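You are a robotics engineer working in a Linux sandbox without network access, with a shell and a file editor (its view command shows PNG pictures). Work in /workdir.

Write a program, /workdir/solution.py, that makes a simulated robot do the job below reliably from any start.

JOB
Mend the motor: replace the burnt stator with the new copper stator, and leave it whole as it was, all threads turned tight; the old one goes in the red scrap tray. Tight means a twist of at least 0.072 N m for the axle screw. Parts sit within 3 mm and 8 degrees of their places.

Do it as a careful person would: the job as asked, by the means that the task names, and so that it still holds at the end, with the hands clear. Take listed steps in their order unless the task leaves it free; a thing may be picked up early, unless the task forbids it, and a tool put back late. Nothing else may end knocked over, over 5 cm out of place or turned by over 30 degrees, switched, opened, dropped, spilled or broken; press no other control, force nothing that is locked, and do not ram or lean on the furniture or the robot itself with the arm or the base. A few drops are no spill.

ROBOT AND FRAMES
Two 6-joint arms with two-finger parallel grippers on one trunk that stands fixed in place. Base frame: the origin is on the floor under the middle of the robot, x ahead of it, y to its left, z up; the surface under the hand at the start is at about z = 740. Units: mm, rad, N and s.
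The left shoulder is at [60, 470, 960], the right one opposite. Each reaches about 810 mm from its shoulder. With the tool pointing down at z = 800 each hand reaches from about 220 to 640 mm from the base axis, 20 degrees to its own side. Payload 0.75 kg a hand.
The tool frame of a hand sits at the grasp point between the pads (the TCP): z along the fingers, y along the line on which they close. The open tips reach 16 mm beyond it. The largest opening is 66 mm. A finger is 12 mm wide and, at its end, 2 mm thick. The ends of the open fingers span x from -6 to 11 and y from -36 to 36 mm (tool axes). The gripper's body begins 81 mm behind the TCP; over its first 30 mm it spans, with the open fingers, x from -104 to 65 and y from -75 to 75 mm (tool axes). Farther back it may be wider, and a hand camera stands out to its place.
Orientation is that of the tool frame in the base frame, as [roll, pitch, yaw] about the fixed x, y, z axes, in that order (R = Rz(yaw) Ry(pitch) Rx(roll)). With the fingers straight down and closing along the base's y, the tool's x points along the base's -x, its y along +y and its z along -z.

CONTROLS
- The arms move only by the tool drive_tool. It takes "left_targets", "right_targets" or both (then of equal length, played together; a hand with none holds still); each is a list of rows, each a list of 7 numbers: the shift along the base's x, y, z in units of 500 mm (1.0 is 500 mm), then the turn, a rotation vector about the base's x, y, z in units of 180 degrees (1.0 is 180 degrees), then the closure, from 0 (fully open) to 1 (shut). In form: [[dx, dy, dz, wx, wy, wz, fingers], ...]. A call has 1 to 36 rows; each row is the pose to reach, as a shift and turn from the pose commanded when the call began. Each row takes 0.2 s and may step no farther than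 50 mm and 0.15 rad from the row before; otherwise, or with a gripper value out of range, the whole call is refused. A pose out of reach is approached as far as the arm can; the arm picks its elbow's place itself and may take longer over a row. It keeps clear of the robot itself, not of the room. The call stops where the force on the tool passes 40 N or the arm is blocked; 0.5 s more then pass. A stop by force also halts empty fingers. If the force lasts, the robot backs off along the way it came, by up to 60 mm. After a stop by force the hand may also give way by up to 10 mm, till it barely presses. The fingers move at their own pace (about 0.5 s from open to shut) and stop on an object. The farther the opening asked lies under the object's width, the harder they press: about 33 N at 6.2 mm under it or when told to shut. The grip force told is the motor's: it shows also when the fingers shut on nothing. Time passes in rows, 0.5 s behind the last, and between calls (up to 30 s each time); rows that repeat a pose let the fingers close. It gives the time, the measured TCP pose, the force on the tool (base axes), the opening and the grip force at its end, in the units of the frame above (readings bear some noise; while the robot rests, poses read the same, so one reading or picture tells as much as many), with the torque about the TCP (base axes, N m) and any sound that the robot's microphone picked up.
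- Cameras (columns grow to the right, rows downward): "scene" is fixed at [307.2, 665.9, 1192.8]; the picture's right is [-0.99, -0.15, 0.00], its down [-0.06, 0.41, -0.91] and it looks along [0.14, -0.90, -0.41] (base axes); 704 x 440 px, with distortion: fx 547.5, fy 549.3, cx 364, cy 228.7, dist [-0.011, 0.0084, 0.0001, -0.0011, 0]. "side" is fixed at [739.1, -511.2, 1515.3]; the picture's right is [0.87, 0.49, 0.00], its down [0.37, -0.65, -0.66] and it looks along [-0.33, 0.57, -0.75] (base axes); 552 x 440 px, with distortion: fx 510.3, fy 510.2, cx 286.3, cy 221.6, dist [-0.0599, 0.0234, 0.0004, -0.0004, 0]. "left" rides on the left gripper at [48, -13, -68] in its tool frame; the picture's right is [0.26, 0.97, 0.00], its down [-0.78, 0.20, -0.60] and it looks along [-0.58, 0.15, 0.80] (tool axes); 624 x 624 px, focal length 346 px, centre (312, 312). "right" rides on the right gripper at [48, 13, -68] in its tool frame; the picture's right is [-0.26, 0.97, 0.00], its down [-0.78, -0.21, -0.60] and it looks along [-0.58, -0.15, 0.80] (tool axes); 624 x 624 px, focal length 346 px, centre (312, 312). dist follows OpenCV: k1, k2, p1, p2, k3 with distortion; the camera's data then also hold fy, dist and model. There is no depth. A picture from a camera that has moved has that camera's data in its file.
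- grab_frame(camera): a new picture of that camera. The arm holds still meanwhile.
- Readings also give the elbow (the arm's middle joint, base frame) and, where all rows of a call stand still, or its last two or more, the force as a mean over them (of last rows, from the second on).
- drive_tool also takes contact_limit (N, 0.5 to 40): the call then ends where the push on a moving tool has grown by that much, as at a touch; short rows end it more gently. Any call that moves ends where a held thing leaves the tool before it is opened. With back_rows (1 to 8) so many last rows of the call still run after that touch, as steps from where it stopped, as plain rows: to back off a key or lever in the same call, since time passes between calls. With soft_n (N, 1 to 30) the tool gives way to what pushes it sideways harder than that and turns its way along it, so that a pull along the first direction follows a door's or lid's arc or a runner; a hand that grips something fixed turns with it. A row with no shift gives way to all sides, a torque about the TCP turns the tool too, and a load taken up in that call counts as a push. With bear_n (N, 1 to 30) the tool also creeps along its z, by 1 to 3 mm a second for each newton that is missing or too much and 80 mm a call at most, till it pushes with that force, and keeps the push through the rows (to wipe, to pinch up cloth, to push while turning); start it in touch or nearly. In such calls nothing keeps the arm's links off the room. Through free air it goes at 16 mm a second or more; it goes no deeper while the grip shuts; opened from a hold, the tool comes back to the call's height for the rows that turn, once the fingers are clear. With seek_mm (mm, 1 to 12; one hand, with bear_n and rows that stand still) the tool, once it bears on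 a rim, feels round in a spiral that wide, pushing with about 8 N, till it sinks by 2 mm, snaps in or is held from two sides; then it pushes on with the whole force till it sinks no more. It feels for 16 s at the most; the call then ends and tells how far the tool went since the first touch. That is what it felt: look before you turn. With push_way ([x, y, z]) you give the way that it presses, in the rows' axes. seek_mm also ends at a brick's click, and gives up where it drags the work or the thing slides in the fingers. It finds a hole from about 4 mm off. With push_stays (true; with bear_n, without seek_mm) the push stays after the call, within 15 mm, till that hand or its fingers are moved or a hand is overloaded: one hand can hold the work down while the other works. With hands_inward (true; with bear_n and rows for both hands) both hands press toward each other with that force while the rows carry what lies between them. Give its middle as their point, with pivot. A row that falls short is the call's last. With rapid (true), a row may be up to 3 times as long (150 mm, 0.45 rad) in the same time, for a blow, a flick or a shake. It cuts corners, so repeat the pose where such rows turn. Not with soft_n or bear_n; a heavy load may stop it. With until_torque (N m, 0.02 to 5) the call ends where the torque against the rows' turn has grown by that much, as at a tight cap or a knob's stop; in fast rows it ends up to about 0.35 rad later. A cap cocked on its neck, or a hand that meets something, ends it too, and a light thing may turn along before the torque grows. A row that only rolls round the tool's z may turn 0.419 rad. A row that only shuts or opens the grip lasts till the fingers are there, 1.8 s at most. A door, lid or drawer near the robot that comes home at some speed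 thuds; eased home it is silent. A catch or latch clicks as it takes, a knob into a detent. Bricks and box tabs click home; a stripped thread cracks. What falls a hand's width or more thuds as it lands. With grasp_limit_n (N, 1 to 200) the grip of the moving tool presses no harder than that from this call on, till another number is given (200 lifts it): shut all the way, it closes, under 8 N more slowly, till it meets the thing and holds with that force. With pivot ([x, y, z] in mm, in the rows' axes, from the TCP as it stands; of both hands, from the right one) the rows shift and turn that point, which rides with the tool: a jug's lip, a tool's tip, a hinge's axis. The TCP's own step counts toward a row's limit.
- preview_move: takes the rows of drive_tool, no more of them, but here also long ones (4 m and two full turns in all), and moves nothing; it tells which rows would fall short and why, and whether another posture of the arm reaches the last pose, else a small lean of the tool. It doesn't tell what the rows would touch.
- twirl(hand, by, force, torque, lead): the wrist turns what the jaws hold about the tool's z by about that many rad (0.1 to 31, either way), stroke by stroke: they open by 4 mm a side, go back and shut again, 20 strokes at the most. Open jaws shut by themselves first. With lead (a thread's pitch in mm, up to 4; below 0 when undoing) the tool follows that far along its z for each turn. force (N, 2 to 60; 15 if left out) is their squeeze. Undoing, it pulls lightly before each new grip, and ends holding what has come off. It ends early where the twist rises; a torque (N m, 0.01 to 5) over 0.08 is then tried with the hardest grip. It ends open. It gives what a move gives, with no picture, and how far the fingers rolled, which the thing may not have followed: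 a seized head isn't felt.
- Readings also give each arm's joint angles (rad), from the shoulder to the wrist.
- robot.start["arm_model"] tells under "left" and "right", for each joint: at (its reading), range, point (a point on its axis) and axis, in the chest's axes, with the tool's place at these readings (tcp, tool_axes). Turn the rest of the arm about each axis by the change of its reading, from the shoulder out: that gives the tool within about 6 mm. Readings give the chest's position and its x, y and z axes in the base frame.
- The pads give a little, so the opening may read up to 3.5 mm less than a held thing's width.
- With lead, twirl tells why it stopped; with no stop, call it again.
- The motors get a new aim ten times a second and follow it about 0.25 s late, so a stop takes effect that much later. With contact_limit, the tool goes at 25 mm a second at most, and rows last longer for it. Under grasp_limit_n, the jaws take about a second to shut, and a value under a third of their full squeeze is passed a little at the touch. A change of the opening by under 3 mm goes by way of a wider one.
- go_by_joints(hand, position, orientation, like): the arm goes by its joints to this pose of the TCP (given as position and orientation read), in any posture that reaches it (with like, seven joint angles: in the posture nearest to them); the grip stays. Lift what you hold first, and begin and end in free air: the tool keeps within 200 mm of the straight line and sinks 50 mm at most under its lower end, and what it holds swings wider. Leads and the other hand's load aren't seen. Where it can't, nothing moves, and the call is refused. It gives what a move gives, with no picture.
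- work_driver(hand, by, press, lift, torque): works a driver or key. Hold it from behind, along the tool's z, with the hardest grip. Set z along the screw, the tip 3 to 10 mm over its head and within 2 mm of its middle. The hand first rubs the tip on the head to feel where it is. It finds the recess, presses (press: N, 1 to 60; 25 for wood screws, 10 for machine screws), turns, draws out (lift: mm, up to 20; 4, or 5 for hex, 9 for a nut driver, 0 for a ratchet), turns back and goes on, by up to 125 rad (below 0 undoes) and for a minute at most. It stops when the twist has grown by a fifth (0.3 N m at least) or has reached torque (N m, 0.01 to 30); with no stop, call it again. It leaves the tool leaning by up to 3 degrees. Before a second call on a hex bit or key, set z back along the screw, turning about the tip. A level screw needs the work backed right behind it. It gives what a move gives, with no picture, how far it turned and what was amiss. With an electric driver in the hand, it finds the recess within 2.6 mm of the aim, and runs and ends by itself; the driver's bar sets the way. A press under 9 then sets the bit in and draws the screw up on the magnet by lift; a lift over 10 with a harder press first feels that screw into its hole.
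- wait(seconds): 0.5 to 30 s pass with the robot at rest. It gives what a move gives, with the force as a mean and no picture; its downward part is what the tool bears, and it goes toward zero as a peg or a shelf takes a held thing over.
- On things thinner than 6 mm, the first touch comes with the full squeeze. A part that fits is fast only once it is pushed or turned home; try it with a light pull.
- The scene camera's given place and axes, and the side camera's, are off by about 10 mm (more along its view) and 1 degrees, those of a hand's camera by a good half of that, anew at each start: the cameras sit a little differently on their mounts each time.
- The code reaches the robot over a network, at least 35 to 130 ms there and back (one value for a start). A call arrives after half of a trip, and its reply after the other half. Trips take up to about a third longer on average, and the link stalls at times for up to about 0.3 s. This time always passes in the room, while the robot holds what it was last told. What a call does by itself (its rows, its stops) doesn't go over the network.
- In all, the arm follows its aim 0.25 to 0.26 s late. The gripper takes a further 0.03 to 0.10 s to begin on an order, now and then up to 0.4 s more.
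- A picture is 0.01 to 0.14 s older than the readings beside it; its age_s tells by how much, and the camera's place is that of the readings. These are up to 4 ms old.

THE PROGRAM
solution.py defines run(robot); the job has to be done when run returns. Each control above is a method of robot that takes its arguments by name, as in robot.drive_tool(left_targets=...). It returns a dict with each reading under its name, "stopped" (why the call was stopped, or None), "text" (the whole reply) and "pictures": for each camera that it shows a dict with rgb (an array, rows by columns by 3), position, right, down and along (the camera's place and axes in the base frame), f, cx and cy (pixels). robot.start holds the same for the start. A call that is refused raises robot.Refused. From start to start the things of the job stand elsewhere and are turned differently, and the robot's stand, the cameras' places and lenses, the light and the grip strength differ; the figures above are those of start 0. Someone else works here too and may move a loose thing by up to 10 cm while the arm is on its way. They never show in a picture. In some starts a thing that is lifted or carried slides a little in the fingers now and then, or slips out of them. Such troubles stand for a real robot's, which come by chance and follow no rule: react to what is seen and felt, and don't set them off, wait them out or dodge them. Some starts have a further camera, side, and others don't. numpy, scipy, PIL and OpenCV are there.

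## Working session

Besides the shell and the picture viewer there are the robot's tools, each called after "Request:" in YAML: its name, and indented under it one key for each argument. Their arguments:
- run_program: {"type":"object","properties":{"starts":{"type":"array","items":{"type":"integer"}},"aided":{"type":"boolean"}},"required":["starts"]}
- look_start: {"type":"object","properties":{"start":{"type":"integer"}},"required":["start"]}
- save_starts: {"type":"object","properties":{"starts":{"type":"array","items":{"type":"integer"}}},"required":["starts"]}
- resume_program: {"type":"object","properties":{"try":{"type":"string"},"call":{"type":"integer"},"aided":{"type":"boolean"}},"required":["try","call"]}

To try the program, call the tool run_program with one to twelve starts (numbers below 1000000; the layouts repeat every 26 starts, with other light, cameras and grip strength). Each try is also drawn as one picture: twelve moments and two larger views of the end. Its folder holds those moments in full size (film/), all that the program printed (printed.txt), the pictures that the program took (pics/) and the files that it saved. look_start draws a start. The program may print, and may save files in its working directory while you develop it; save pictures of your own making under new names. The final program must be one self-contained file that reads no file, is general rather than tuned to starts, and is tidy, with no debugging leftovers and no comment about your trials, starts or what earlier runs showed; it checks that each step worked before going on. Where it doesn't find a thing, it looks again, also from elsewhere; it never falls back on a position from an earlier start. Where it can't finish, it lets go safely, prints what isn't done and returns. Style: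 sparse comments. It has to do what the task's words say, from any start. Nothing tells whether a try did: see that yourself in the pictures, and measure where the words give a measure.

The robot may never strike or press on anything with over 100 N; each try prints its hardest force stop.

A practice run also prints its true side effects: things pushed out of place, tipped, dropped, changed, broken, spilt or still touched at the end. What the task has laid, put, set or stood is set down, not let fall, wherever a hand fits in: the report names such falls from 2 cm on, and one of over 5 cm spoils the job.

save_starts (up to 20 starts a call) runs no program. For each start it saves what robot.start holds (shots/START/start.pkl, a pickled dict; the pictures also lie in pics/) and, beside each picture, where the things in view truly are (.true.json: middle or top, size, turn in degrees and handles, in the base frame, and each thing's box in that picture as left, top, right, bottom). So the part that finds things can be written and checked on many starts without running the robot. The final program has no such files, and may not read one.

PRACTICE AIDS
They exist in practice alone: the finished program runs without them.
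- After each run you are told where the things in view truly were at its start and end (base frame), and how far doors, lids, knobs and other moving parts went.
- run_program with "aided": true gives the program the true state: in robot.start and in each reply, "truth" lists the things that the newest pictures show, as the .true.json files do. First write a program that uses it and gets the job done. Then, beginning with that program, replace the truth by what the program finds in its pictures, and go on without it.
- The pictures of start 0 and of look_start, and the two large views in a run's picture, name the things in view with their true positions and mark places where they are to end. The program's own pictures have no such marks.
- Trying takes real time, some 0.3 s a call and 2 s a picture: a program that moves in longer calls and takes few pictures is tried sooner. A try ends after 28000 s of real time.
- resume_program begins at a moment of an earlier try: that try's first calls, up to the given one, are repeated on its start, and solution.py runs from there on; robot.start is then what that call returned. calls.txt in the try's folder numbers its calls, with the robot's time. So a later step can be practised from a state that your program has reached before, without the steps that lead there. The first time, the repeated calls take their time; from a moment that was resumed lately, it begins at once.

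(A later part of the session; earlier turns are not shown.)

```bash
cd /workdir && cat src/c_arm.py src/d_things.py
```

```text
# Per joint, rad: half the play that friction leaves about the command, and the sag under the arm's weight.
PLAY = vec(2.5, 14, 6, 4, 5, 4) / 1000
SAG = vec(0, -22, -7, 0, 1, 0) / 1000
RUN_UP = vec(6, 12, 10, 12, 12, 12) / 1000
OPEN = 66.
ROLL = 2.9


class Stuck(Trouble):
    pass


class Lost(Trouble):
    def __init__(self, thing, how='is not where it was'):
        super().__init__(f'the {thing.name} {how}')
        self.thing = thing


class Arm:
    """One arm. Poses count from the top of the motor's plate, under the axle (the site), and are true ones:
    the readings are corrected by the joint offsets that the pictures reveal."""

    def __init__(self, robot, hand, state):
        self.robot, self.hand, self.state = robot, hand, state
        self.side = 1 if hand == 'left' else -1
        self.chain = Chain(robot.start['arm_model'][hand], np.array(robot.start['chest position']))
        self.site = np.eye(3), vec(0, 0, 750)
        self.offsets, self.sag, self.landings, self.heading = np.zeros(6), SAG, 0, np.zeros(6)
        self.aim, self.in_step, self.closure = self.q, False, 0.
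        self.load = self.held = None
        self.views = []
        picture = robot.start['pictures'][hand]
        given, (p, R) = Shot(picture), self.read_pose()
        self.given_mount = self.mount = R.T @ given.R, R.T @ (given.t - p)
        self.balance = white_balance(picture)
        self.mount_known = False
        self.measure_mount(picture)

    def reading(self, name):
        return self.state[f'{self.hand}_{name}']

    def read_pose(self):
        return np.array(self.reading('position'), float), Rotation.from_euler('xyz', self.reading('orientation')).as_matrix()

    def to_site(self, p, R=np.eye(3)):
        return (p - self.site[1]) @ self.site[0], self.site[0].T @ R

    def from_site(self, p, R):
        return p @ self.site[0].T + self.site[1], self.site[0] @ R

    def place(self, q):
        return self.to_site(*self.chain.forward(q + self.offsets)[:2])

    @property
    def q(self):
        return self.chain.inverse(*self.read_pose(), np.array(self.reading('joint angles'))[JOINTS])

    @property
    def pose(self):
        return self.place(self.q)

    @property
    def p(self):
        return self.pose[0]

    @property
    def R(self):
        return self.pose[1]

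    @property
    def width(self):
        return self.reading('gripper_width')

    def slack(self, p, R):
        return self.chain.slack(*self.from_site(p, R))

    def outward(self, p):
        """The yaw that looks from the shoulder toward p."""
        return azimuth(p - self.to_site(self.chain.shoulder)[0])

    def within_reach(self, p, R):
        """p, drawn toward the shoulder if it is too far off."""
        p, back = np.array(p, float), spin(self.outward(p))[:, 0] * 3
        for _ in range(200):
            if self.slack(p, R) > 5:
                break
            p -= back
        return p

    def leaned(self, p, R, slack):
        """R, with the tips swung outward as far as it takes to have this much slack."""
        angle = np.clip((slack - self.slack(p, R)) / self.chain.hand, 0, .15)
        return rot(-angle * spin(self.outward(p))[:, 1]) @ R

    def joints_for(self, p, R, near=None):
        return self.chain.inverse(*self.from_site(p, R), (self.q if near is None else near) + self.offsets) - self.offsets

    def note(self, reply):
        self.state.update({k: v for k, v in reply.items() if k.startswith(('left_', 'right_'))})
        return reply

    def jump(self, q):
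        """Go by the joints, which also makes the commanded pose known exactly."""
        aim = q + self.sag
        p, R, _ = self.chain.forward(aim)
        try:
            reply = self.note(self.robot.go_by_joints(hand=self.hand, position=p.tolist(), like=np.insert(aim, 2, 0).tolist(),
                                                      orientation=Rotation.from_matrix(R).as_euler('xyz').tolist()))
        except self.robot.Refused:
            return
        self.in_step = not reply['stopped']
        self.aim = aim if self.in_step else self.q + self.sag

    def play(self, aims, closures=None, **options):
        """Send joint aims as rows of drive_tool; a step that is too long for a row is split."""
        closures = [self.closure] * len(aims) if closures is None else closures
        steps, last = [], self.aim
        for aim, closure in zip(aims, closures):
            (p0, R0, _), (p1, R1, _) = self.chain.forward(last), self.chain.forward(aim)
            if self.in_step and np.abs(aim - last)[:5].max() < 1e-9:
                parts = int(abs(aim[5] - last[5]) / .415) + 1
            else:
                parts = int(max(norm(p1 - p0) / 44, norm(rotvec(R1 @ R0.T)) / .14, np.abs(aim - last).max() / .3)) + 1
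            steps += [(last + (aim - last) * i / parts, closure) for i in range(1, parts + 1)]
            last = aim
        while steps:
            (p0, R0, _), rows = self.chain.forward(self.aim), []
            for aim, closure in steps[:36]:
                p, R, _ = self.chain.forward(aim)
                rows.append([*((p - p0) / 500).tolist(), *(rotvec(R @ R0.T) / np.pi).tolist(), float(closure)])
            reply = self.note(self.robot.drive_tool(**{self.hand + '_targets': rows}, **options))
            self.aim, self.closure, steps = aim, closure, steps[36:]
            if reply['stopped']:
                self.aim, self.in_step, steps = self.q + self.sag, False, []
            if self.load and self.width < self.load.width - 8:
                raise Lost(self.let_go(), 'slipped out of the fingers')
        return not reply['stopped']

    def follow(self, poses):
        qs = [self.q]
        for p, R in poses:
            qs.append(self.joints_for(p, R, qs[-1]))
        return qs

    def line(self, p, R, step):
        """Joint angles along the straight line to a pose, both ends included."""
        p0, R0 = self.pose
        turn = rotvec(R @ R0.T)
        count = int(max(norm(p - p0) / step, norm(turn) / .13)) + 1
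        return self.follow((p0 + s * (p - p0), rot(s * turn) @ R0) for s in np.arange(1, count + 1) / count)

    def lead(self, qs):
        """Aims that take the joints through these angles in spite of sag and friction."""
        aims = []
        for before, q in zip(qs, qs[1:]):
            self.heading = np.where(np.abs(q - before) > 4e-4, np.sign(q - before), self.heading)
            aims.append(q + self.sag + self.heading * PLAY)
        return aims

    def learn(self, q):
        """The sag is a running mean of the misses since the arm came here."""
        self.landings += 1
        self.sag = self.sag + np.clip(q - self.q, -.025, .025) / min(self.landings + .7, 5)

    def move(self, p, R, step=40., **options):
        return self.play(self.lead(self.line(p, R, step)), **options)

    def land(self, p, R, side=.5, height=1., tries=6, rise=12 * UP, worst=30.):
        """Come down on a pose till it is met; friction repeats only when each joint arrives the same way."""
        goal = self.joints_for(p, R)
        back = self.joints_for(p + rise, R, goal) - goal
        back = np.where(np.abs(back) > .001, np.sign(back), 1) * np.maximum(np.abs(back), RUN_UP)
        for _ in range(tries):
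            free = self.play(self.lead(self.line(p + rise, R, 25)[:-1] + [goal + back * s for s in (1, 1, .6, .25, 0)]))
            miss = self.p - p
            if not free or miss[2] > worst:
                return False
            self.learn(goal)
            if norm(miss[:2]) < side and abs(miss[2]) < height:
                break
        return norm(miss[:2]) < 2 * side and abs(miss[2]) < 2 * height

    def grip(self, width):
        return self.play([self.aim], [float(np.clip(1 - width / OPEN, 0, 1))])

    def roll(self, angle):
        return self.play([np.r_[self.aim[:5], angle]])

    def twist(self, angle):
        """Roll the wrist with no push left in the other joints."""
        self.heading, easy = np.zeros(6), (self.q + self.sag)[:5]
        return self.play([np.r_[easy, self.aim[5]], np.r_[easy, angle]])

    def relax(self):
        """Take off whatever push the command still holds."""
        self.heading = np.zeros(6)
        self.play([self.q + self.sag])

    def lower(self, p, R):
        """Go straight down toward p for as long as the tool makes way; tells whether it got there."""
        height = self.p[2] - p[2]
        while True:
            self.move(p + max(height - 9, -6) * UP, R, step=2.5)
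            before, height = height, self.p[2] - p[2]
            if height < 1.8 or before - height < 1.5 or norm((self.p - p)[:2]) > 3.5:
                return height < 1.8

    def hold(self, part):
        p, R = self.pose
        self.load, self.held = part, (R.T @ part.R, (part.t - p) @ R)

    def carry_along(self):
        p, R = self.pose
        self.load.R, self.load.t = R @ self.held[0], p + R @ self.held[1]

    def let_go(self):
        self.carry_along()
        part, self.load = self.load, None
        return part

    def measure_mount(self, picture):
        R, t, share = find_mount(picture, *self.given_mount, self.width)
        if share > .85:
            self.mount, self.mount_known = (R, t), True

    def look(self):
        picture = self.robot.grab_frame(camera=self.hand)['pictures'][self.hand]
        if not self.mount_known and self.width > OPEN - 3:
            self.measure_mount(picture)
        shot = Shot(picture, balance=self.balance)
        shot.q = self.q
        self.place_camera(shot)
        cover_fingers(shot, *self.pose, self.width)
        return shot

    def place_camera(self, shot):
        p, R = self.place(shot.q)
        shot.R, shot.t = R @ self.mount[0], p + R @ self.mount[1]

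    def shift_site(self, by):
        self.site = self.site[0], self.site[1] + self.site[0] @ by

    def calibrate(self, shot, fit):
        """Work out the joint offsets and the site anew, with one more view of the motor."""
        p, R = self.place(shot.q)
        noise = np.diag(vec(.4, .4, .5, .002, .002, .003) ** 2)
        weight = np.linalg.inv(np.linalg.inv(fit.information + np.diag(vec(1, 1, 1, 100, 100, 100) * 1e-3)) + noise)
        axes = np.kron(np.eye(2), self.site[0])
        self.views.append((shot.q, R.T @ fit.R, R.T @ (fit.t - p), axes @ weight @ axes.T))
        for _ in range(3):
            H = np.diag(np.r_[[1 / .04 ** 2] * 6, 1e-6, 1e-6, 1 / 3 ** 2, 1e-3])
            b = H @ np.r_[self.offsets, 0, 0, self.site[1][2] - 750, 0]
            for q, R_seen, t_seen, weight in self.views:
                p, R, J = self.chain.forward(q + self.offsets)
                e = np.r_[p + R @ t_seen - self.site[1], rotvec(R @ R_seen @ self.site[0].T)]
                A = np.c_[J, -np.eye(6)[:, [0, 1, 2, 5]]]
                A[:3, :6] += np.cross(J[3:].T, R @ t_seen).T
                H, b = H + A.T @ weight @ A, b + A.T @ weight @ e
            x = -np.linalg.solve(H, b)
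            self.offsets = self.offsets + x[:6]
            self.site = spin(x[9]) @ self.site[0], self.site[1] + x[6:9]


# Sizes of the motor, from the top of its plate.
TABLE = -10.
PLATE = (45.1, 60.1)
FLANGE = (24.5, 25.)
AXLE = 61.
WASHER = 67.
SCREW = 71.3
DRIVER = 152.


def base_outline(eye):
    return joined(unhidden(frame(*PLATE, -1.2), eye, 26.5, 18, 60), near_side(ring(FLANGE[0], 23.2), eye))


def motor_outline(eye):
    return unhidden(joined(base_outline(eye), far_side(ring(24.45, 57.7), eye)), eye, 10, 58, SCREW)


def spot_motor(shot, yaws):
    """The best fit of the whole motor to any blue patch of the bell's size that has the table around it."""
    best = None
    for top, area, _ in shot.blobs('blue', 56):
        if 900 < area < 3600 and shot.share('table', top * [1, 1, 0] + ring(105, TABLE)[0]) > .4:
            guesses = [(*best_shift(shot, motor_outline, spin(yaw), top * [1, 1, 0], grid((12, 12, 0), 2)), yaw) for yaw in yaws]
            for t, _, yaw in sorted(guesses, key=lambda g: -g[1])[:3]:
                fit = fit_outline(shot.greyness(), motor_outline, spin(yaw), t, [20, 20, 20, .1, .1, .1], (10, 7, 5, 3, 2, 1.5, 1.5))
                if fit.share > .6 and fit.count > (best.count if best else 100):
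                    best = fit
    return best


def spot_driver(shot):
    """The place of a yellow cap that has a dark handle under it."""
    for cap, area, _ in shot.blobs('yellow', DRIVER - 10):
        handle = cap - np.outer(np.arange(18, 56, 3), UP)
        if 300 < area < 1100 and shot.share('dark', handle) + shot.share('yellow', handle) > .6:
            return cap


def coverage(shot, tint, areas, R, places):
    """For each place of a thing, how much more of its first areas than of its second ones is tinted."""
    shares = []
    for P in areas:
        p = shot.project(places[:, None] + P @ R.T)
        seen = shot.sees(p)
        shares.append((sample(tint, p) * seen).sum(1) / np.maximum(seen.sum(1), .6 * len(P)))
    return shares[0] - shares[1]


class Thing:
    """Something of known shape and colour. Its frame (R, t) has its origin in the middle of its top."""
    period, vague = 0., False
    least_match, least_share = .3, .5

    def __init__(self):
        self.R, self.t = np.eye(3), None

    def prepare(self, shot, t):
        """The picture to fit edges in, and how much each of its pixels has the thing's colour."""
        return shot, cv2.GaussianBlur(shot.coloured(self.colour), (0, 0), 1.5)

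    def fit(self, shot, R, t, shift, turn, axes=np.eye(3)):
        """The pose that the picture shows within about shift and turn (along these axes) of R, t; None if it isn't there."""
        shot, tint = self.prepare(shot, t)
        areas, shift, turn = self.areas((shot.t - t) @ R), vec(*shift), vec(*turn)
        sight = rot(between(UP, unit(t - shot.t))) * [1, 1, 2.5]

        def places(middle, count, step):
            P = middle + grid((count * step,) * 3, step) @ sight.T
            return P[(np.abs((P - t) @ axes) <= shift + 1.5 * step).all(1) | (P == middle).all(1)]

        def best(turns, places):
            scores = [coverage(shot, tint, areas, Q, places) for Q in turns]
            i, k = np.unravel_index(np.argmax(scores), np.shape(scores))
            return turns[i], places[k], scores[i][k]

        spins = [R @ spin(a) for a in np.unique(np.arange(-4, 5) * self.period / 9) if abs(a) <= turn[2]]
        turns = [rot(axes @ w) @ S for w in grid(turn * [1, 1, 0], .15) if norm(w) <= turn.max() for S in spins]
        R1, t1, _ = best(spins, places(t, 5, self.step))
        for step in (self.step / 2, self.step / 3):
            R1, t1, _ = best(turns, t1 + grid((step, step, 0), step) @ sight.T)
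            R1, t1, _ = best([R1], places(t1, 3, step))
        both = np.kron(np.eye(2), axes)
        prior = both @ np.diag(1 / np.r_[shift, turn[:2], turn[2] if self.period else .001] ** 2) @ both.T
        reaches = np.maximum(self.step * shot.f[0] / norm(t - shot.t) * vec(1, .7, .5, .35, 0, 0), (3, 2.5, 2, 2, 1.5, 1.5))
        starts = [(R, t)] + [(R1, t1 + depth * (t1 - shot.t)) for depth in (0, -.03, .03)]
        fit = max((fit_outline(shot, self.outline, *start, prior, reaches, (R, t)) for start in starts), key=lambda f: f.count)
        fit.match = coverage(shot, tint, areas, fit.R, fit.t[None])[0]
        return fit if fit.match > self.least_match and fit.share > self.least_share else None


class Tray(Thing):
    name, colour = 'scrap tray', 'red'
    half, height, floor = (65., 50.), 32., TABLE + 4
    period, step = np.pi, 5.
    least_match = .6

    def outline(self, eye, grow=0.):
        a, b = np.add(self.half, grow)
        return joined(far_side(frame(a, b, 0, 16), eye), near_side(frame(a, b, -self.height, 16), eye))

    def areas(self, eye):
        return self.outline(eye, -7)[0], self.outline(eye, 7)[0]

    def places(self, inset):
        """Places on its floor that keep this far from its walls."""
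        return grid((*np.subtract(self.half, 3 + inset), 0), 4) @ self.R.T + np.r_[self.t[:2], self.floor]

    def holds(self, place):
        return (np.abs((place - self.t) @ self.R)[:2] < self.half).all() and place[2] < self.t[2] + 10

    def search(self, shot):
        for t, area, hull in shot.blobs(self.colour, TABLE + self.height / 2, 4):
            if 7000 < area < 30000:
                for quarter in (0, 90):
                    R = spin(np.radians(cv2.minAreaRect(hull)[2] + quarter))
                    fit = self.fit(shot, R, np.r_[t[:2], TABLE + self.height], (25, 25, 3), (.02, .02, .3))
                    if fit:
                        yield fit


class Part(Thing):
    """A part of the motor. Its top sits at seat; going on, it first touches entry higher. It is gripped depth below its top."""
    doubt = .46, .46, 1

    def __init__(self, mounted=True):
        self.R, self.t = np.eye(3), vec(0, 0, self.seat) if mounted else None
        self.home, self.inspected = np.eye(3), False

    def body(self):
        """Points round its top and its foot, in its own frame."""
        return np.vstack([ring(self.radius, z, 16)[0] for z in (0, -self.height)])

    @property
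    def mounted(self):
        return self.t is not None and norm(self.t - [0, 0, self.seat]) < 3

    def search(self, shot):
        """Fits to all patches of the right colour and size, on the table or on something low."""
        top = TABLE + 5 + self.height
        for t, area, _ in shot.blobs(self.colour, top - self.patch_depth, 4):
            if self.patch[0] < area < self.patch[1]:
                fit = self.fit(shot, levelled(self.R), np.r_[t[:2], top], (self.radius / 2, self.radius / 2, 7), self.doubt)
                if fit:
                    yield fit


class Stator(Part):
    radius, height, seat, entry, depth, width, opening = 20., 17., 42., 36., 7., 39.6, 56.
    period, step, patch, patch_depth = np.pi / 6, 2., (550, 2600), 2.
    sides = repeated(joined(segment((11, -1.87, -.55), (17, -3.16, -.55)), segment((17, 3.16, -.55), (11, 1.87, -.55))), 12)
    ends = repeated(segment((19, -2.5, -.6), (19, 2.5, -.6)), 12)
    windings = around([[r, y * r / 17, -1] for r in (11, 14, 17) for y in (-2, 0, 2)], 12)
    slots = around([[13, 0, -1], [17, 0, -1]] @ spin(np.pi / 12).T, 12)


class NewStator(Stator):
    name, colour = 'copper stator', 'copper'
    step, least_match, least_share = 1.5, .2, .55

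    def prepare(self, shot, t):
        """Closing the dark lines between the wires leaves the edges of the windings."""
        size = int(np.clip(.5 * shot.f[0] / norm(t - shot.t) + .5, 1, 3))
        shot = shot.redrawn(cv2.morphologyEx(shot.image, cv2.MORPH_CLOSE, disc(size)))
        orange = cv2.GaussianBlur(np.minimum(shot.image[..., 0] - shot.image[..., 2], 2.5 * (shot.image[..., 1] - shot.image[..., 2])), (0, 0), 1)
        return shot, np.clip(orange / 110, 0, 1)

    def outline(self, eye):
        return joined(ring(7.8, 0, 30), ring(4.33, 0, 18), self.sides, self.ends)

    def areas(self, eye):
        return self.windings, np.vstack([self.slots, ring(21.5, -1, 24)[0], ring(6.3, 0, 18)[0]])


class BurntStator(Stator):
    name, colour = 'burnt stator', 'black'
    patch_depth, least_match, doubt, vague = 6., .52, (.02, .02, .01), True

    def prepare(self, shot, t):
        return shot.redrawn(60 * np.log(shot.image + 8)), super().prepare(shot, t)[1]

    def outline(self, eye, grow=0.):
        return joined(far_side(ring(19.8 + grow, -1.5), eye), near_side(ring(19.8 + grow, -15.5), eye))

    def areas(self, eye):
        return self.windings, self.outline(eye, 3)[0]


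class Bearing(Part):
    name, colour = 'bearing', 'red'
    radius, height, seat, entry, depth, width, opening = 11., 11., 53., 19., 3., 20.4, 36.
    step, patch, patch_depth = 1., (130, 420), 0.

    def outline(self, eye):
        return joined(far_side(ring(11.08, -.54, 40), eye), near_side(ring(11.08, -10.32, 40), eye),
                      ring(8.8, -.23, 36), ring(6.24, -.23, 30), ring(4.41, 0, 20))

    def areas(self, eye):
        return ring(7.5, -.2, 30)[0], np.vstack([ring(10, 0, 20)[0], ring(5, 0, 20)[0]])


class Bell(Part):
    """The rotor bell; the washer and the loose screw ride on it."""
    name, colour = 'rotor bell', 'blue'
    radius, height, seat, entry, depth, width, opening = 24.3, 32., 58., 16., 12., 48.2, OPEN
    period, step, patch, patch_depth = np.pi / 3, 2., (1000, 3600), 2.
    holes = repeated((ring(4.66, 0, 12)[0] + [0, 15, 0], ring(4.66, 0, 12)[1]), 6)

    def in_view(self, edge, eye):
        return unhidden(unhidden(edge, eye, 10, 0, 9), eye, 6, 9, 19)

    def outline(self, eye):
        return joined(self.in_view(joined(far_side(ring(24.3, 0), eye), near_side(self.holes, eye)), eye),
                      near_side(ring(24.5, -9.3, 48), eye), near_side(ring(24.5, -32.6, 48), eye))

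    def areas(self, eye):
        face = np.vstack([ring(21.8, 0, 36)[0], around([[12, 0, 0], [15, 0, 0], [18, 0, 0]], 6)])
        holes = around([[0, 12.5, 0], [0, 17, 0], [2.3, 14.8, 0], [-2.3, 14.8, 0]], 6)
        return (self.in_view((face, face), eye)[0],
                np.vstack([self.in_view((holes, holes), eye)[0], far_side(ring(26.5, 0, 36), eye)[0], ring(6, 9, 8)[0]]))


class Screw(Thing):
    """The head of the axle screw, grey on the brass washer."""
    name, step, least_share = 'screw', .5, .35

    def prepare(self, shot, t):
        return shot.greyness(), np.clip((shot.greyness().image[..., 0] - 90) / 75, 0, 1)

    def outline(self, eye, grow=0.):
        return joined(far_side(ring(4.45 + grow, -.8, 32), eye), near_side(ring(4.62 + grow, -3.2, 32), eye))

    def areas(self, eye):
        return np.vstack([self.outline(eye, -grow)[0] for grow in (.6, 1.5)]), self.outline(eye, .8)[0]

    def recess(self, shot):
        """The head's top as seen from straight above, at 10 px a mm."""
        P = (grid((3, 3, 0), .1) + self.t).reshape(61, 61, 3)
        return sample(cv2.GaussianBlur(shot.image.mean(2), (0, 0), .8), shot.project(P))


def likeness(a, b):
    return float(cv2.matchTemplate(a, b[10:-10, 10:-10], cv2.TM_CCOEFF_NORMED).max())
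```

```bash
cd /workdir && cat src/e_bench.py src/f_hands.py
```

```text
def hand_points(arm, width):
    """Points on the hand and on what it holds, in tool axes, and the room that each should keep."""
    near = [[x, side * (width / 2 + y), TIP - d] for d in (0, 6, 13, 22, 32, 44, 58, 72, 86)
            for x in (-1.6 - .36 * d, 3, 8.1 + .2 * d) for y in (0, 2 + .44 * d) for side in (-1, 1)]
    if arm.load:
        near += list(arm.load.body() @ arm.held[0].T + arm.held[1])
    far = np.vstack([grid((18, 27, 0), 9) + [52, -13 * arm.side, -58], grid((85, 75, 0), 15) + [-24, 0, -81],
                     grid((0, 75, 0), 15) + [65, 0, -81], grid((0, 75, 0), 15) + [-135, 0, -111], ring(60, -200, 12)[0]])
    return np.vstack([near, far]), np.r_[np.zeros(len(near)), np.full(len(far), 8.)]


class Bench:
    """What stands on the table. Ground that never showed the table's colour counts as taken."""
    CELL, HALF = 4., (440, 640, 0)

    def __init__(self, parts, tray):
        self.parts, self.tray, self.driver = parts, tray, None
        self.cells = (grid(self.HALF, self.CELL) + [0, 0, TABLE]).reshape(int(2 * self.HALF[0] / self.CELL) + 1, -1, 3)
        self.free = np.zeros(self.cells.shape[:2], bool)
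        self.ground = self.inside = self.room = None

    def add(self, shot):
        p = shot.project(self.cells)
        table = cv2.erode(shot.coloured('table'), disc(2))
        self.free |= (sample(table, p) > .9) & shot.sees(p) & (unit(self.cells - shot.t)[..., 2] < -.4)
        cap = spot_driver(shot)
        self.driver = self.driver if cap is None else cap
        self.redraw()

    def redraw(self):
        """Small patches of taken ground are low things; large ones rise from their near edge, as the leaflet does."""
        known = np.min([self.beside(self.cells, solid) for solid in self.solids()], 0) < 8
        taken = (~self.free & ~known).astype(np.uint8)
        large = cv2.morphologyEx(taken, cv2.MORPH_OPEN, disc(int(70 / self.CELL)))
        self.inside = self.CELL * cv2.distanceTransform(large, cv2.DIST_L2, 5)
        rows = np.arange(len(large))[:, None]
        edge = np.maximum.accumulate(np.where(large, -1, rows))
        depth = cv2.dilate(self.CELL * (rows - edge) * (edge >= 0), np.ones((1, 31))) * large
        self.ground = TABLE + np.clip(1.4 * cv2.dilate(np.maximum(self.inside, depth), np.ones((1, 7))), 8 * taken, 265)
        self.room = self.CELL * cv2.distanceTransform(self.free.astype(np.uint8), cv2.DIST_L2, 5)

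    def rule_out(self, place, radius):
        self.free &= np.linalg.norm(self.cells[..., :2] - place[:2], axis=-1) > radius
        self.redraw()

    def cell(self, P):
        i = np.rint((P[..., :2] + self.HALF[:2]) / self.CELL).astype(int)
        return tuple(np.clip(i[..., k], 0, self.free.shape[k] - 1) for k in (0, 1))

    def on_table(self, place):
        return self.inside[self.cell(place)] < 11

    def solids(self, skip=()):
        """Upright prisms with rounded corners: middle, axes, half sizes, corner radius and top."""
        axle, square = np.zeros(3), np.eye(3)
        solids = [(axle, square, np.add(PLATE, 1), 0, 0), (axle, square, 0, *FLANGE), (axle, square, 0, 7, AXLE)]
        if self.driver is not None:
            solids += [(self.driver, square, 0, 78, 46), (self.driver, square, 0, 17, DRIVER)]
        if self.tray.t is not None:
            (a, b), R, t = self.tray.half, self.tray.R, self.tray.t
            solids.append((t, R, (a, b), 0, self.tray.floor))
            solids += [(t + side * R @ wall, R, half, 1.5, TABLE + self.tray.height) for side in (-1, 1)
                       for wall, half in ((vec(a - 1.5, 0, 0), (0, b)), (vec(0, b - 1.5, 0), (a, 0)))]
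        for part in self.parts:
            if part.t is not None and part not in skip:
                solids.append((part.t, square, 0, part.radius, part.t[2] + part.radius * np.sin(tilt(part.R))))
                if isinstance(part, Bell):
                    solids.append((part.t, square, 0, 9, part.t[2] + 18))
        return solids

    @staticmethod
    def beside(P, solid):
        middle, R, half, radius, _ = solid
        return np.linalg.norm(np.maximum(np.abs((P[..., :2] - middle[:2]) @ R[:2, :2]) - half, 0), axis=-1) - radius

    def floor(self, place):
        return max([TABLE] + [solid[4] for solid in self.solids(self.parts) if self.beside(place, solid) < 0])

    def gap(self, P, skip=()):
        gap = (P[..., 2] - self.ground[self.cell(P)]) * np.where(self.inside[self.cell(P)] > 6, .6, 1)
        for solid in self.solids(skip):
            side, over = self.beside(P, solid) - 2, P[..., 2] - solid[4]
            gap = np.minimum(gap, np.where((side > 0) & (over > 0), np.hypot(side, over), np.maximum(side, over)))
        return gap

    def clearance(self, arm, p, R, width, skip=()):
        """The least room that the hand has at each of these poses."""
        points, room = hand_points(arm, width)
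        return (self.gap(p[..., None, :] + points @ np.swapaxes(R, -1, -2), (*skip, arm.load)) - room).min(-1)

    def spots(self, part):
        """Places on the bare table for a part, with the room around it at each."""
        places = self.cells[::3, ::3]
        room = np.min([self.room[::3, ::3] + 4] + [self.beside(places, solid) for solid in self.solids((part,))], 0) - part.radius
        return places[room > 10], room[room > 10]


PAD = vec(3, 0, 10)
MARGIN = 14.
HOVER = 45.
CEILING = 280.
# Base x, y and yaw from which the right hand sees the table; the left hand's are their mirror images.
LOOKOUTS = ((300, -400, -.6), (300, -330, 0), (440, -330, -.3), (440, -230, 0), (300, -120, .3), (300, -10, 1))


def heading_of(R):
    return azimuth(np.cross(R[:, 1], UP))


class Hands:
    """Looking, moving, taking and setting down, with either arm."""

    def __init__(self, robot):
        state = dict(robot.start)
        self.right, self.left = Arm(robot, 'right', state), Arm(robot, 'left', state)
        self.bell, self.bearing, self.burnt, self.copper = Bell(), Bearing(), BurntStator(), NewStator(mounted=False)
        self.tray = Tray()
        self.bench = Bench((self.bell, self.bearing, self.burnt, self.copper), self.tray)
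        self.busy = None
        self.heading, self.lean = None, 0.

    def travel(self, arm, p, R):
        """Go to a pose, as low as clears what stands on the way."""
        if self.busy not in (None, arm):
            self.rest(self.busy)
        self.busy = arm
        if norm(p - arm.p) > 70:
            arm.sag, arm.landings = SAG, 0
        (p0, R0), q0, q1 = arm.pose, arm.q, arm.joints_for(arm.within_reach(p, R), R)
        q1[5] = np.clip(wrap(q1[5]), -ROLL, ROLL) if abs(q1[5]) > ROLL + .1 else q1[5]
        shares = np.linspace(0, 1, int(max(norm(p - p0) / 12, np.abs(q1 - q0).max() / .06)) + 2)
        turns = np.array([arm.place(q0 + s * (q1 - q0))[1] for s in shares])
        line = p0 + shares[:, None] * (p - p0)
        for height in np.r_[np.arange(min(p0[2], p[2]), CEILING, 8), CEILING]:
            path = np.array([arm.within_reach(np.r_[a[:2], max(a[2], height)], Q) for a, Q in zip(line, turns)])
            if self.bench.clearance(arm, path, turns, arm.width).min() > MARGIN:
                break
        free = path[0][2] < p0[2] + 2 or arm.move(path[0], R0, step=20)
        free = free and arm.play(arm.lead(arm.follow(list(zip(path, turns))[::-2][::-1][1:] or [(path[-1], R)])))
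        free = free and (path[-1][2] < p[2] + 2 or arm.move(arm.within_reach(p, R), R, step=20))
        if not free:
            raise Trouble(f'the {arm.hand} hand was stopped on its way')
        if not arm.in_step:
            arm.jump(arm.joints_for(arm.within_reach(p, R), R))

    def rest(self, arm):
        self.travel(arm, *arm.to_site(vec(300, 400 * arm.side, 1020), facing(0)))
        self.busy = None

    def look(self, arm):
        """A picture; what the hand holds is measured in it, then masked."""
        shot = arm.look()
        if arm.load:
            part = arm.load
            arm.carry_along()
            if not part.vague:
                self.measure_load(arm, shot)
            cover(shot, part.body() * 1.05 @ part.R.T + part.t)
        return shot

    def measure_load(self, arm, shot):
        part, axes = arm.load, arm.R
        fit = part.fit(shot, part.R, part.t, (7, .4, 9), (.02, .46, .2), axes)
        if not fit:
            raise Trouble(f"can't see how the {part.name} lies in the fingers")
        turn = between(fit.R[:, 2], part.R[:, 2])
        if norm(turn) < .06:
            fit = part.fit(shot, rot(turn) @ fit.R, fit.t, (1, .4, 1), (.008, .008, .05), axes) or fit
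        part.R, part.t = fit.R, fit.t
        arm.hold(part)

    def look_at(self, arm, place, height, back=0., turn=0.):
        R = facing(arm.outward(place) + turn)
        p = arm.within_reach(place + height * UP + back * R[:, 0], R)
        while p[2] < CEILING and self.bench.clearance(arm, p, R, OPEN) < MARGIN:
            p = arm.within_reach(p + 8 * UP, R)
        self.travel(arm, p, R)
        if not arm.load and arm.width < OPEN - 3:
            arm.grip(OPEN)
        return self.look(arm)

    def best_find(self, thing, shots):
        fits = [fit for shot in shots for fit in thing.search(shot) if self.bench.on_table(fit.t)]
        fits = [fit for fit in fits if not thing.vague or self.bench.gap(fit.t, (thing,)) > 0]
        return max(fits, key=lambda fit: fit.match + fit.share + fit.count / 200, default=None)

    def sight(self, thing, shot, shift=8.):
        """Measure a thing anew; tells how far it is from where it was thought to be."""
        fit = thing.fit(shot, thing.R, thing.t, (shift, shift, .5 if thing.vague else 4), (.015, .015, .55))
        if not fit:
            raise Lost(thing)
        moved = norm((fit.t - thing.t)[:2])
        thing.R, thing.t = levelled(fit.R) if tilt(fit.R) < .1 else fit.R, fit.t
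        return moved

    def anchor(self, arm, shot):
        """Put the site where this picture shows the motor's base."""
        fit = fit_outline(shot.greyness(), base_outline, np.eye(3), np.zeros(3), [2, 2, .01, .002, .002, .01], (9, 6, 4, 2.5, 1.5, 1.5))
        if fit.share > .6 and fit.count > 25:
            arm.shift_site(fit.t)
            arm.place_camera(shot)
            if arm.load:
                arm.carry_along()

    def nearer_arm(self, place):
        return self.right if self.right.slack(place, facing(self.right.outward(place), .4)) > 0 else self.left

    def hunt(self, thing):
        """Look for a thing round its last place, then all over the table."""
        def shots():
            if last is not None:
                arm = self.busy or self.nearer_arm(last)
                for height, back, turn in ((120, 30, 0), (170, 90, 0), (170, 30, 1.2), (170, 30, -1.2)):
                    yield self.look_at(arm, last * [1, 1, 0], height, back, turn)
            for arm in (self.right, self.left):
                for x, y, yaw in LOOKOUTS:
                    self.travel(arm, *arm.to_site(vec(x, -y * arm.side, 1000), facing(-yaw * arm.side)))
                    yield self.look(arm)

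        last = thing.t
        for shot in shots():
            fit = isinstance(thing, Part) and not thing.vague and thing.fit(shot, thing.home, vec(0, 0, thing.seat), (4, 4, 4), (.02, .02, 1))
            fit = fit or self.best_find(thing, [shot])
            if fit:
                thing.R, thing.t = fit.R, fit.t
                self.bench.add(shot)
                if thing.vague:
                    thing.t = shot.drop(shot.project(thing.t), self.bench.floor(thing.t) + thing.height)
                elif isinstance(thing, Part):
                    self.inspect(thing)
                return
        raise Trouble(f"can't find the {thing.name}")

    def inspect(self, part):
        """Tilt shows best at a slant, so look from two sides."""
        arm, finds = self.nearer_arm(part.t), []
        for turn in (0, -1.1, 1.1):
            shot = self.look_at(arm, part.t, 65, 40, turn)
            fit = part.fit(shot, levelled(part.R), part.t, (14, 14, 9), part.doubt)
            if fit:
                slant = np.arccos(unit(shot.t - fit.t) @ fit.R[:, 2])
                finds.append((min(slant, .6) + fit.share, fit))
                if len(finds) > 1 or (slant > .45 and fit.share > .85):
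                    break
        if not finds:
            raise Lost(part)
        fit, part.inspected = max(finds, key=lambda find: find[0])[1], True
        part.R, part.t = levelled(fit.R) if tilt(fit.R) < .1 else fit.R, fit.t

    def costs(self, arm, p, R, width, skip=()):
        """How awkward it is to work at these places with the tool's axes R; infinite where it can't be done."""
        p = np.atleast_2d(p)
        aside = np.abs(wrap(np.array([arm.outward(a) for a in p]) - heading_of(R)))
        slack = np.minimum(arm.slack(p, R), arm.slack(p + 25 * UP, R))
        costs = np.where((slack > 6) & (aside < 2.6), np.maximum(14 - slack, 0) * .03, np.inf)
        costs += .3 * (abs(wrap(heading_of(R) - self.heading)) if arm is self.right and self.heading is not None else aside)
        able = np.isfinite(costs)
        if able.any():
            at, above = (self.bench.clearance(arm, p[able] + rise * UP, R, width, skip) for rise in (0, 10))
            costs[able] += np.where(at > -3, .15 * np.maximum(10 - above, 0), np.inf)
        return costs

    @staticmethod
    def grasp(part, yaw, lean):
        R = part.R @ facing(yaw, lean)
        return part.t - part.depth * part.R[:, 2] - R @ PAD, R

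    def best_grasp(self, arm, part):
        """Cost, yaw and lean of the easiest grasp; the yaws put the pads on a stator's teeth."""
        return min((4 * abs(lean) + self.costs(arm, *self.grasp(part, yaw, lean), part.opening, (part,))[0], yaw, lean)
                   for lean in np.arange(self.lean * (arm is self.right), .65, .1) for yaw in np.arange(12) * np.pi / 6)

    def take(self, arm, part):
        cost, yaw, lean = self.best_grasp(arm, part)
        if cost == np.inf:
            raise Trouble(f"the {arm.hand} hand can't get at the {part.name}")
        mounted = part.mounted
        arm.grip(part.opening)
        p, R = self.grasp(part, yaw, lean)
        self.travel(arm, p + HOVER * part.R[:, 2], R)
        for rise, side in ((24, 3.), (0, 1.), (None, 0)):
            shot = arm.look()
            if mounted:
                self.anchor(arm, shot)
            if not (mounted and part.vague) and self.sight(part, shot) > (5 if rise is None else 12):
                raise Lost(part, 'has been moved')
            if rise is not None:
                p, R = self.grasp(part, yaw, lean)
                arm.land(p + rise * part.R[:, 2], R, side, 1.5 * side, 6, 12 * part.R[:, 2], worst=9)
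        if norm(arm.p - p) > 5:
            raise Trouble(f"the fingers don't get round the {part.name}")
        arm.grip(0)
        if abs(arm.width - part.width) > 2.5:
            raise Lost(part, "isn't in the grip as it should be")
        arm.hold(part)
        arm.held[1][1] = 0
        self.lift(arm, mounted)

    def lift(self, arm, mounted):
        part, (p, R) = arm.load, arm.pose
        under = FLANGE[0] + part.radius + 6 - norm(part.t[:2])
        if mounted:
            for rise in (8, 14, 19):
                arm.move(p + rise * UP, R, step=4)
                if arm.p[2] > p[2] + 6.5:
                    break
            else:
                arm.move(p, R, step=4)
                self.release(arm)
                part.R, part.t = levelled(part.R), part.seat * UP
                raise Stuck(f"the {part.name} doesn't come up")
        elif under > 0 and part.t[2] < FLANGE[1]:
            p = p + under * unit(part.t * [1, 1, 0]) + 2 * UP
            arm.move(p, R, step=3)
        clear = AXLE + 10 + part.height - part.seat if mounted else 20
        arm.move(arm.within_reach(p + clear * UP, R), R, step=6)

    def release(self, arm):
        arm.relax()
        part = arm.let_go()
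        arm.grip(part.opening)
        p, R = arm.pose
        arm.move(arm.within_reach(p + HOVER * UP, R), R, step=12)

    def best_set_down(self, arm, places, costs):
        """Cost, place and tool axes of the easiest way to stand the load on one of the places."""
        order = np.argsort(costs)
        flat = rot(between(arm.R @ arm.held[0][:, 2], UP)) @ arm.R
        best = np.inf, None, None
        for base in [spin(-heading_of(flat)) @ flat] + [facing(0, lean) for lean in np.arange(0, .65, .1)]:
            tipped = tilt(base @ arm.held[0])
            for yaw in np.arange(12) * np.pi / 6 if tipped < .32 else ():
                R, extra = spin(yaw) @ base, 5 * tipped
                able = order[(arm.slack(self.standing(arm, places[order], R), R) > 6) & (costs[order] + extra < best[0])][:40]
                if len(able):
                    total = costs[able] + extra + self.costs(arm, self.standing(arm, places[able], R), R, arm.load.opening)
                    if total.min() < best[0]:
                        best = total.min(), places[able[total.argmin()]], R
        return best

    @staticmethod
    def standing(arm, place, R):
        """The tool's position at which its load just touches the ground at place."""
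        body = (arm.load.body() @ arm.held[0].T + arm.held[1]) @ R.T
        return place - np.r_[body[:, :2].mean(0), body[:, 2].min()]

    def set_down(self, arm, place, R):
        p = self.standing(arm, place, R)
        arm.land(p + 10 * UP, R, 3, 3, 2)
        for depth in (7, 13, 19):
            arm.move(p - depth * UP, R, step=4)
            if arm.p[2] - p[2] > 3.5 - depth:
                break
        if arm.p[2] - p[2] > 4.5:
            arm.move(p + 30 * UP, R, step=10)
            return False
        part = arm.load
        self.release(arm)
        part.R, part.t = levelled(part.R), np.r_[part.t[:2], place[2] + part.height]
        return True

    def park(self, arm, taker):
        """Stand the load on the bare table, where the arm taker can take it straight from above."""
        part = arm.load
        for _ in range(5):
            arm.carry_along()
            places, room = self.bench.spots(part)
            costs = np.linalg.norm(places[:, :2] - part.t[:2], axis=1) / 200 + np.maximum(40 - room, 0) / 25
            costs += np.clip(16 - taker.slack(places + 20 * UP, DOWN), 0, None) / 12
            for other in self.bench.parts:
                if other is not part and other.t is not None and not other.mounted:
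                    costs += np.maximum((140 if other is self.copper else 90) - np.linalg.norm(places - other.t, axis=1), 0) / 40
            cost, place, R = self.best_set_down(arm, places, costs)
            if cost == np.inf:
                break
            self.travel(arm, self.standing(arm, place, R) + 40 * UP, R)
            shot = self.look(arm)
            if shot.share('table', place + grid((part.radius + 4,) * 2 + (0,), 4), unseen=1.) > .85 and self.set_down(arm, place, R):
                return self.sight(part, arm.look())
            self.bench.rule_out(place, 30)
        raise Trouble(f'no place to put the {part.name}')
```

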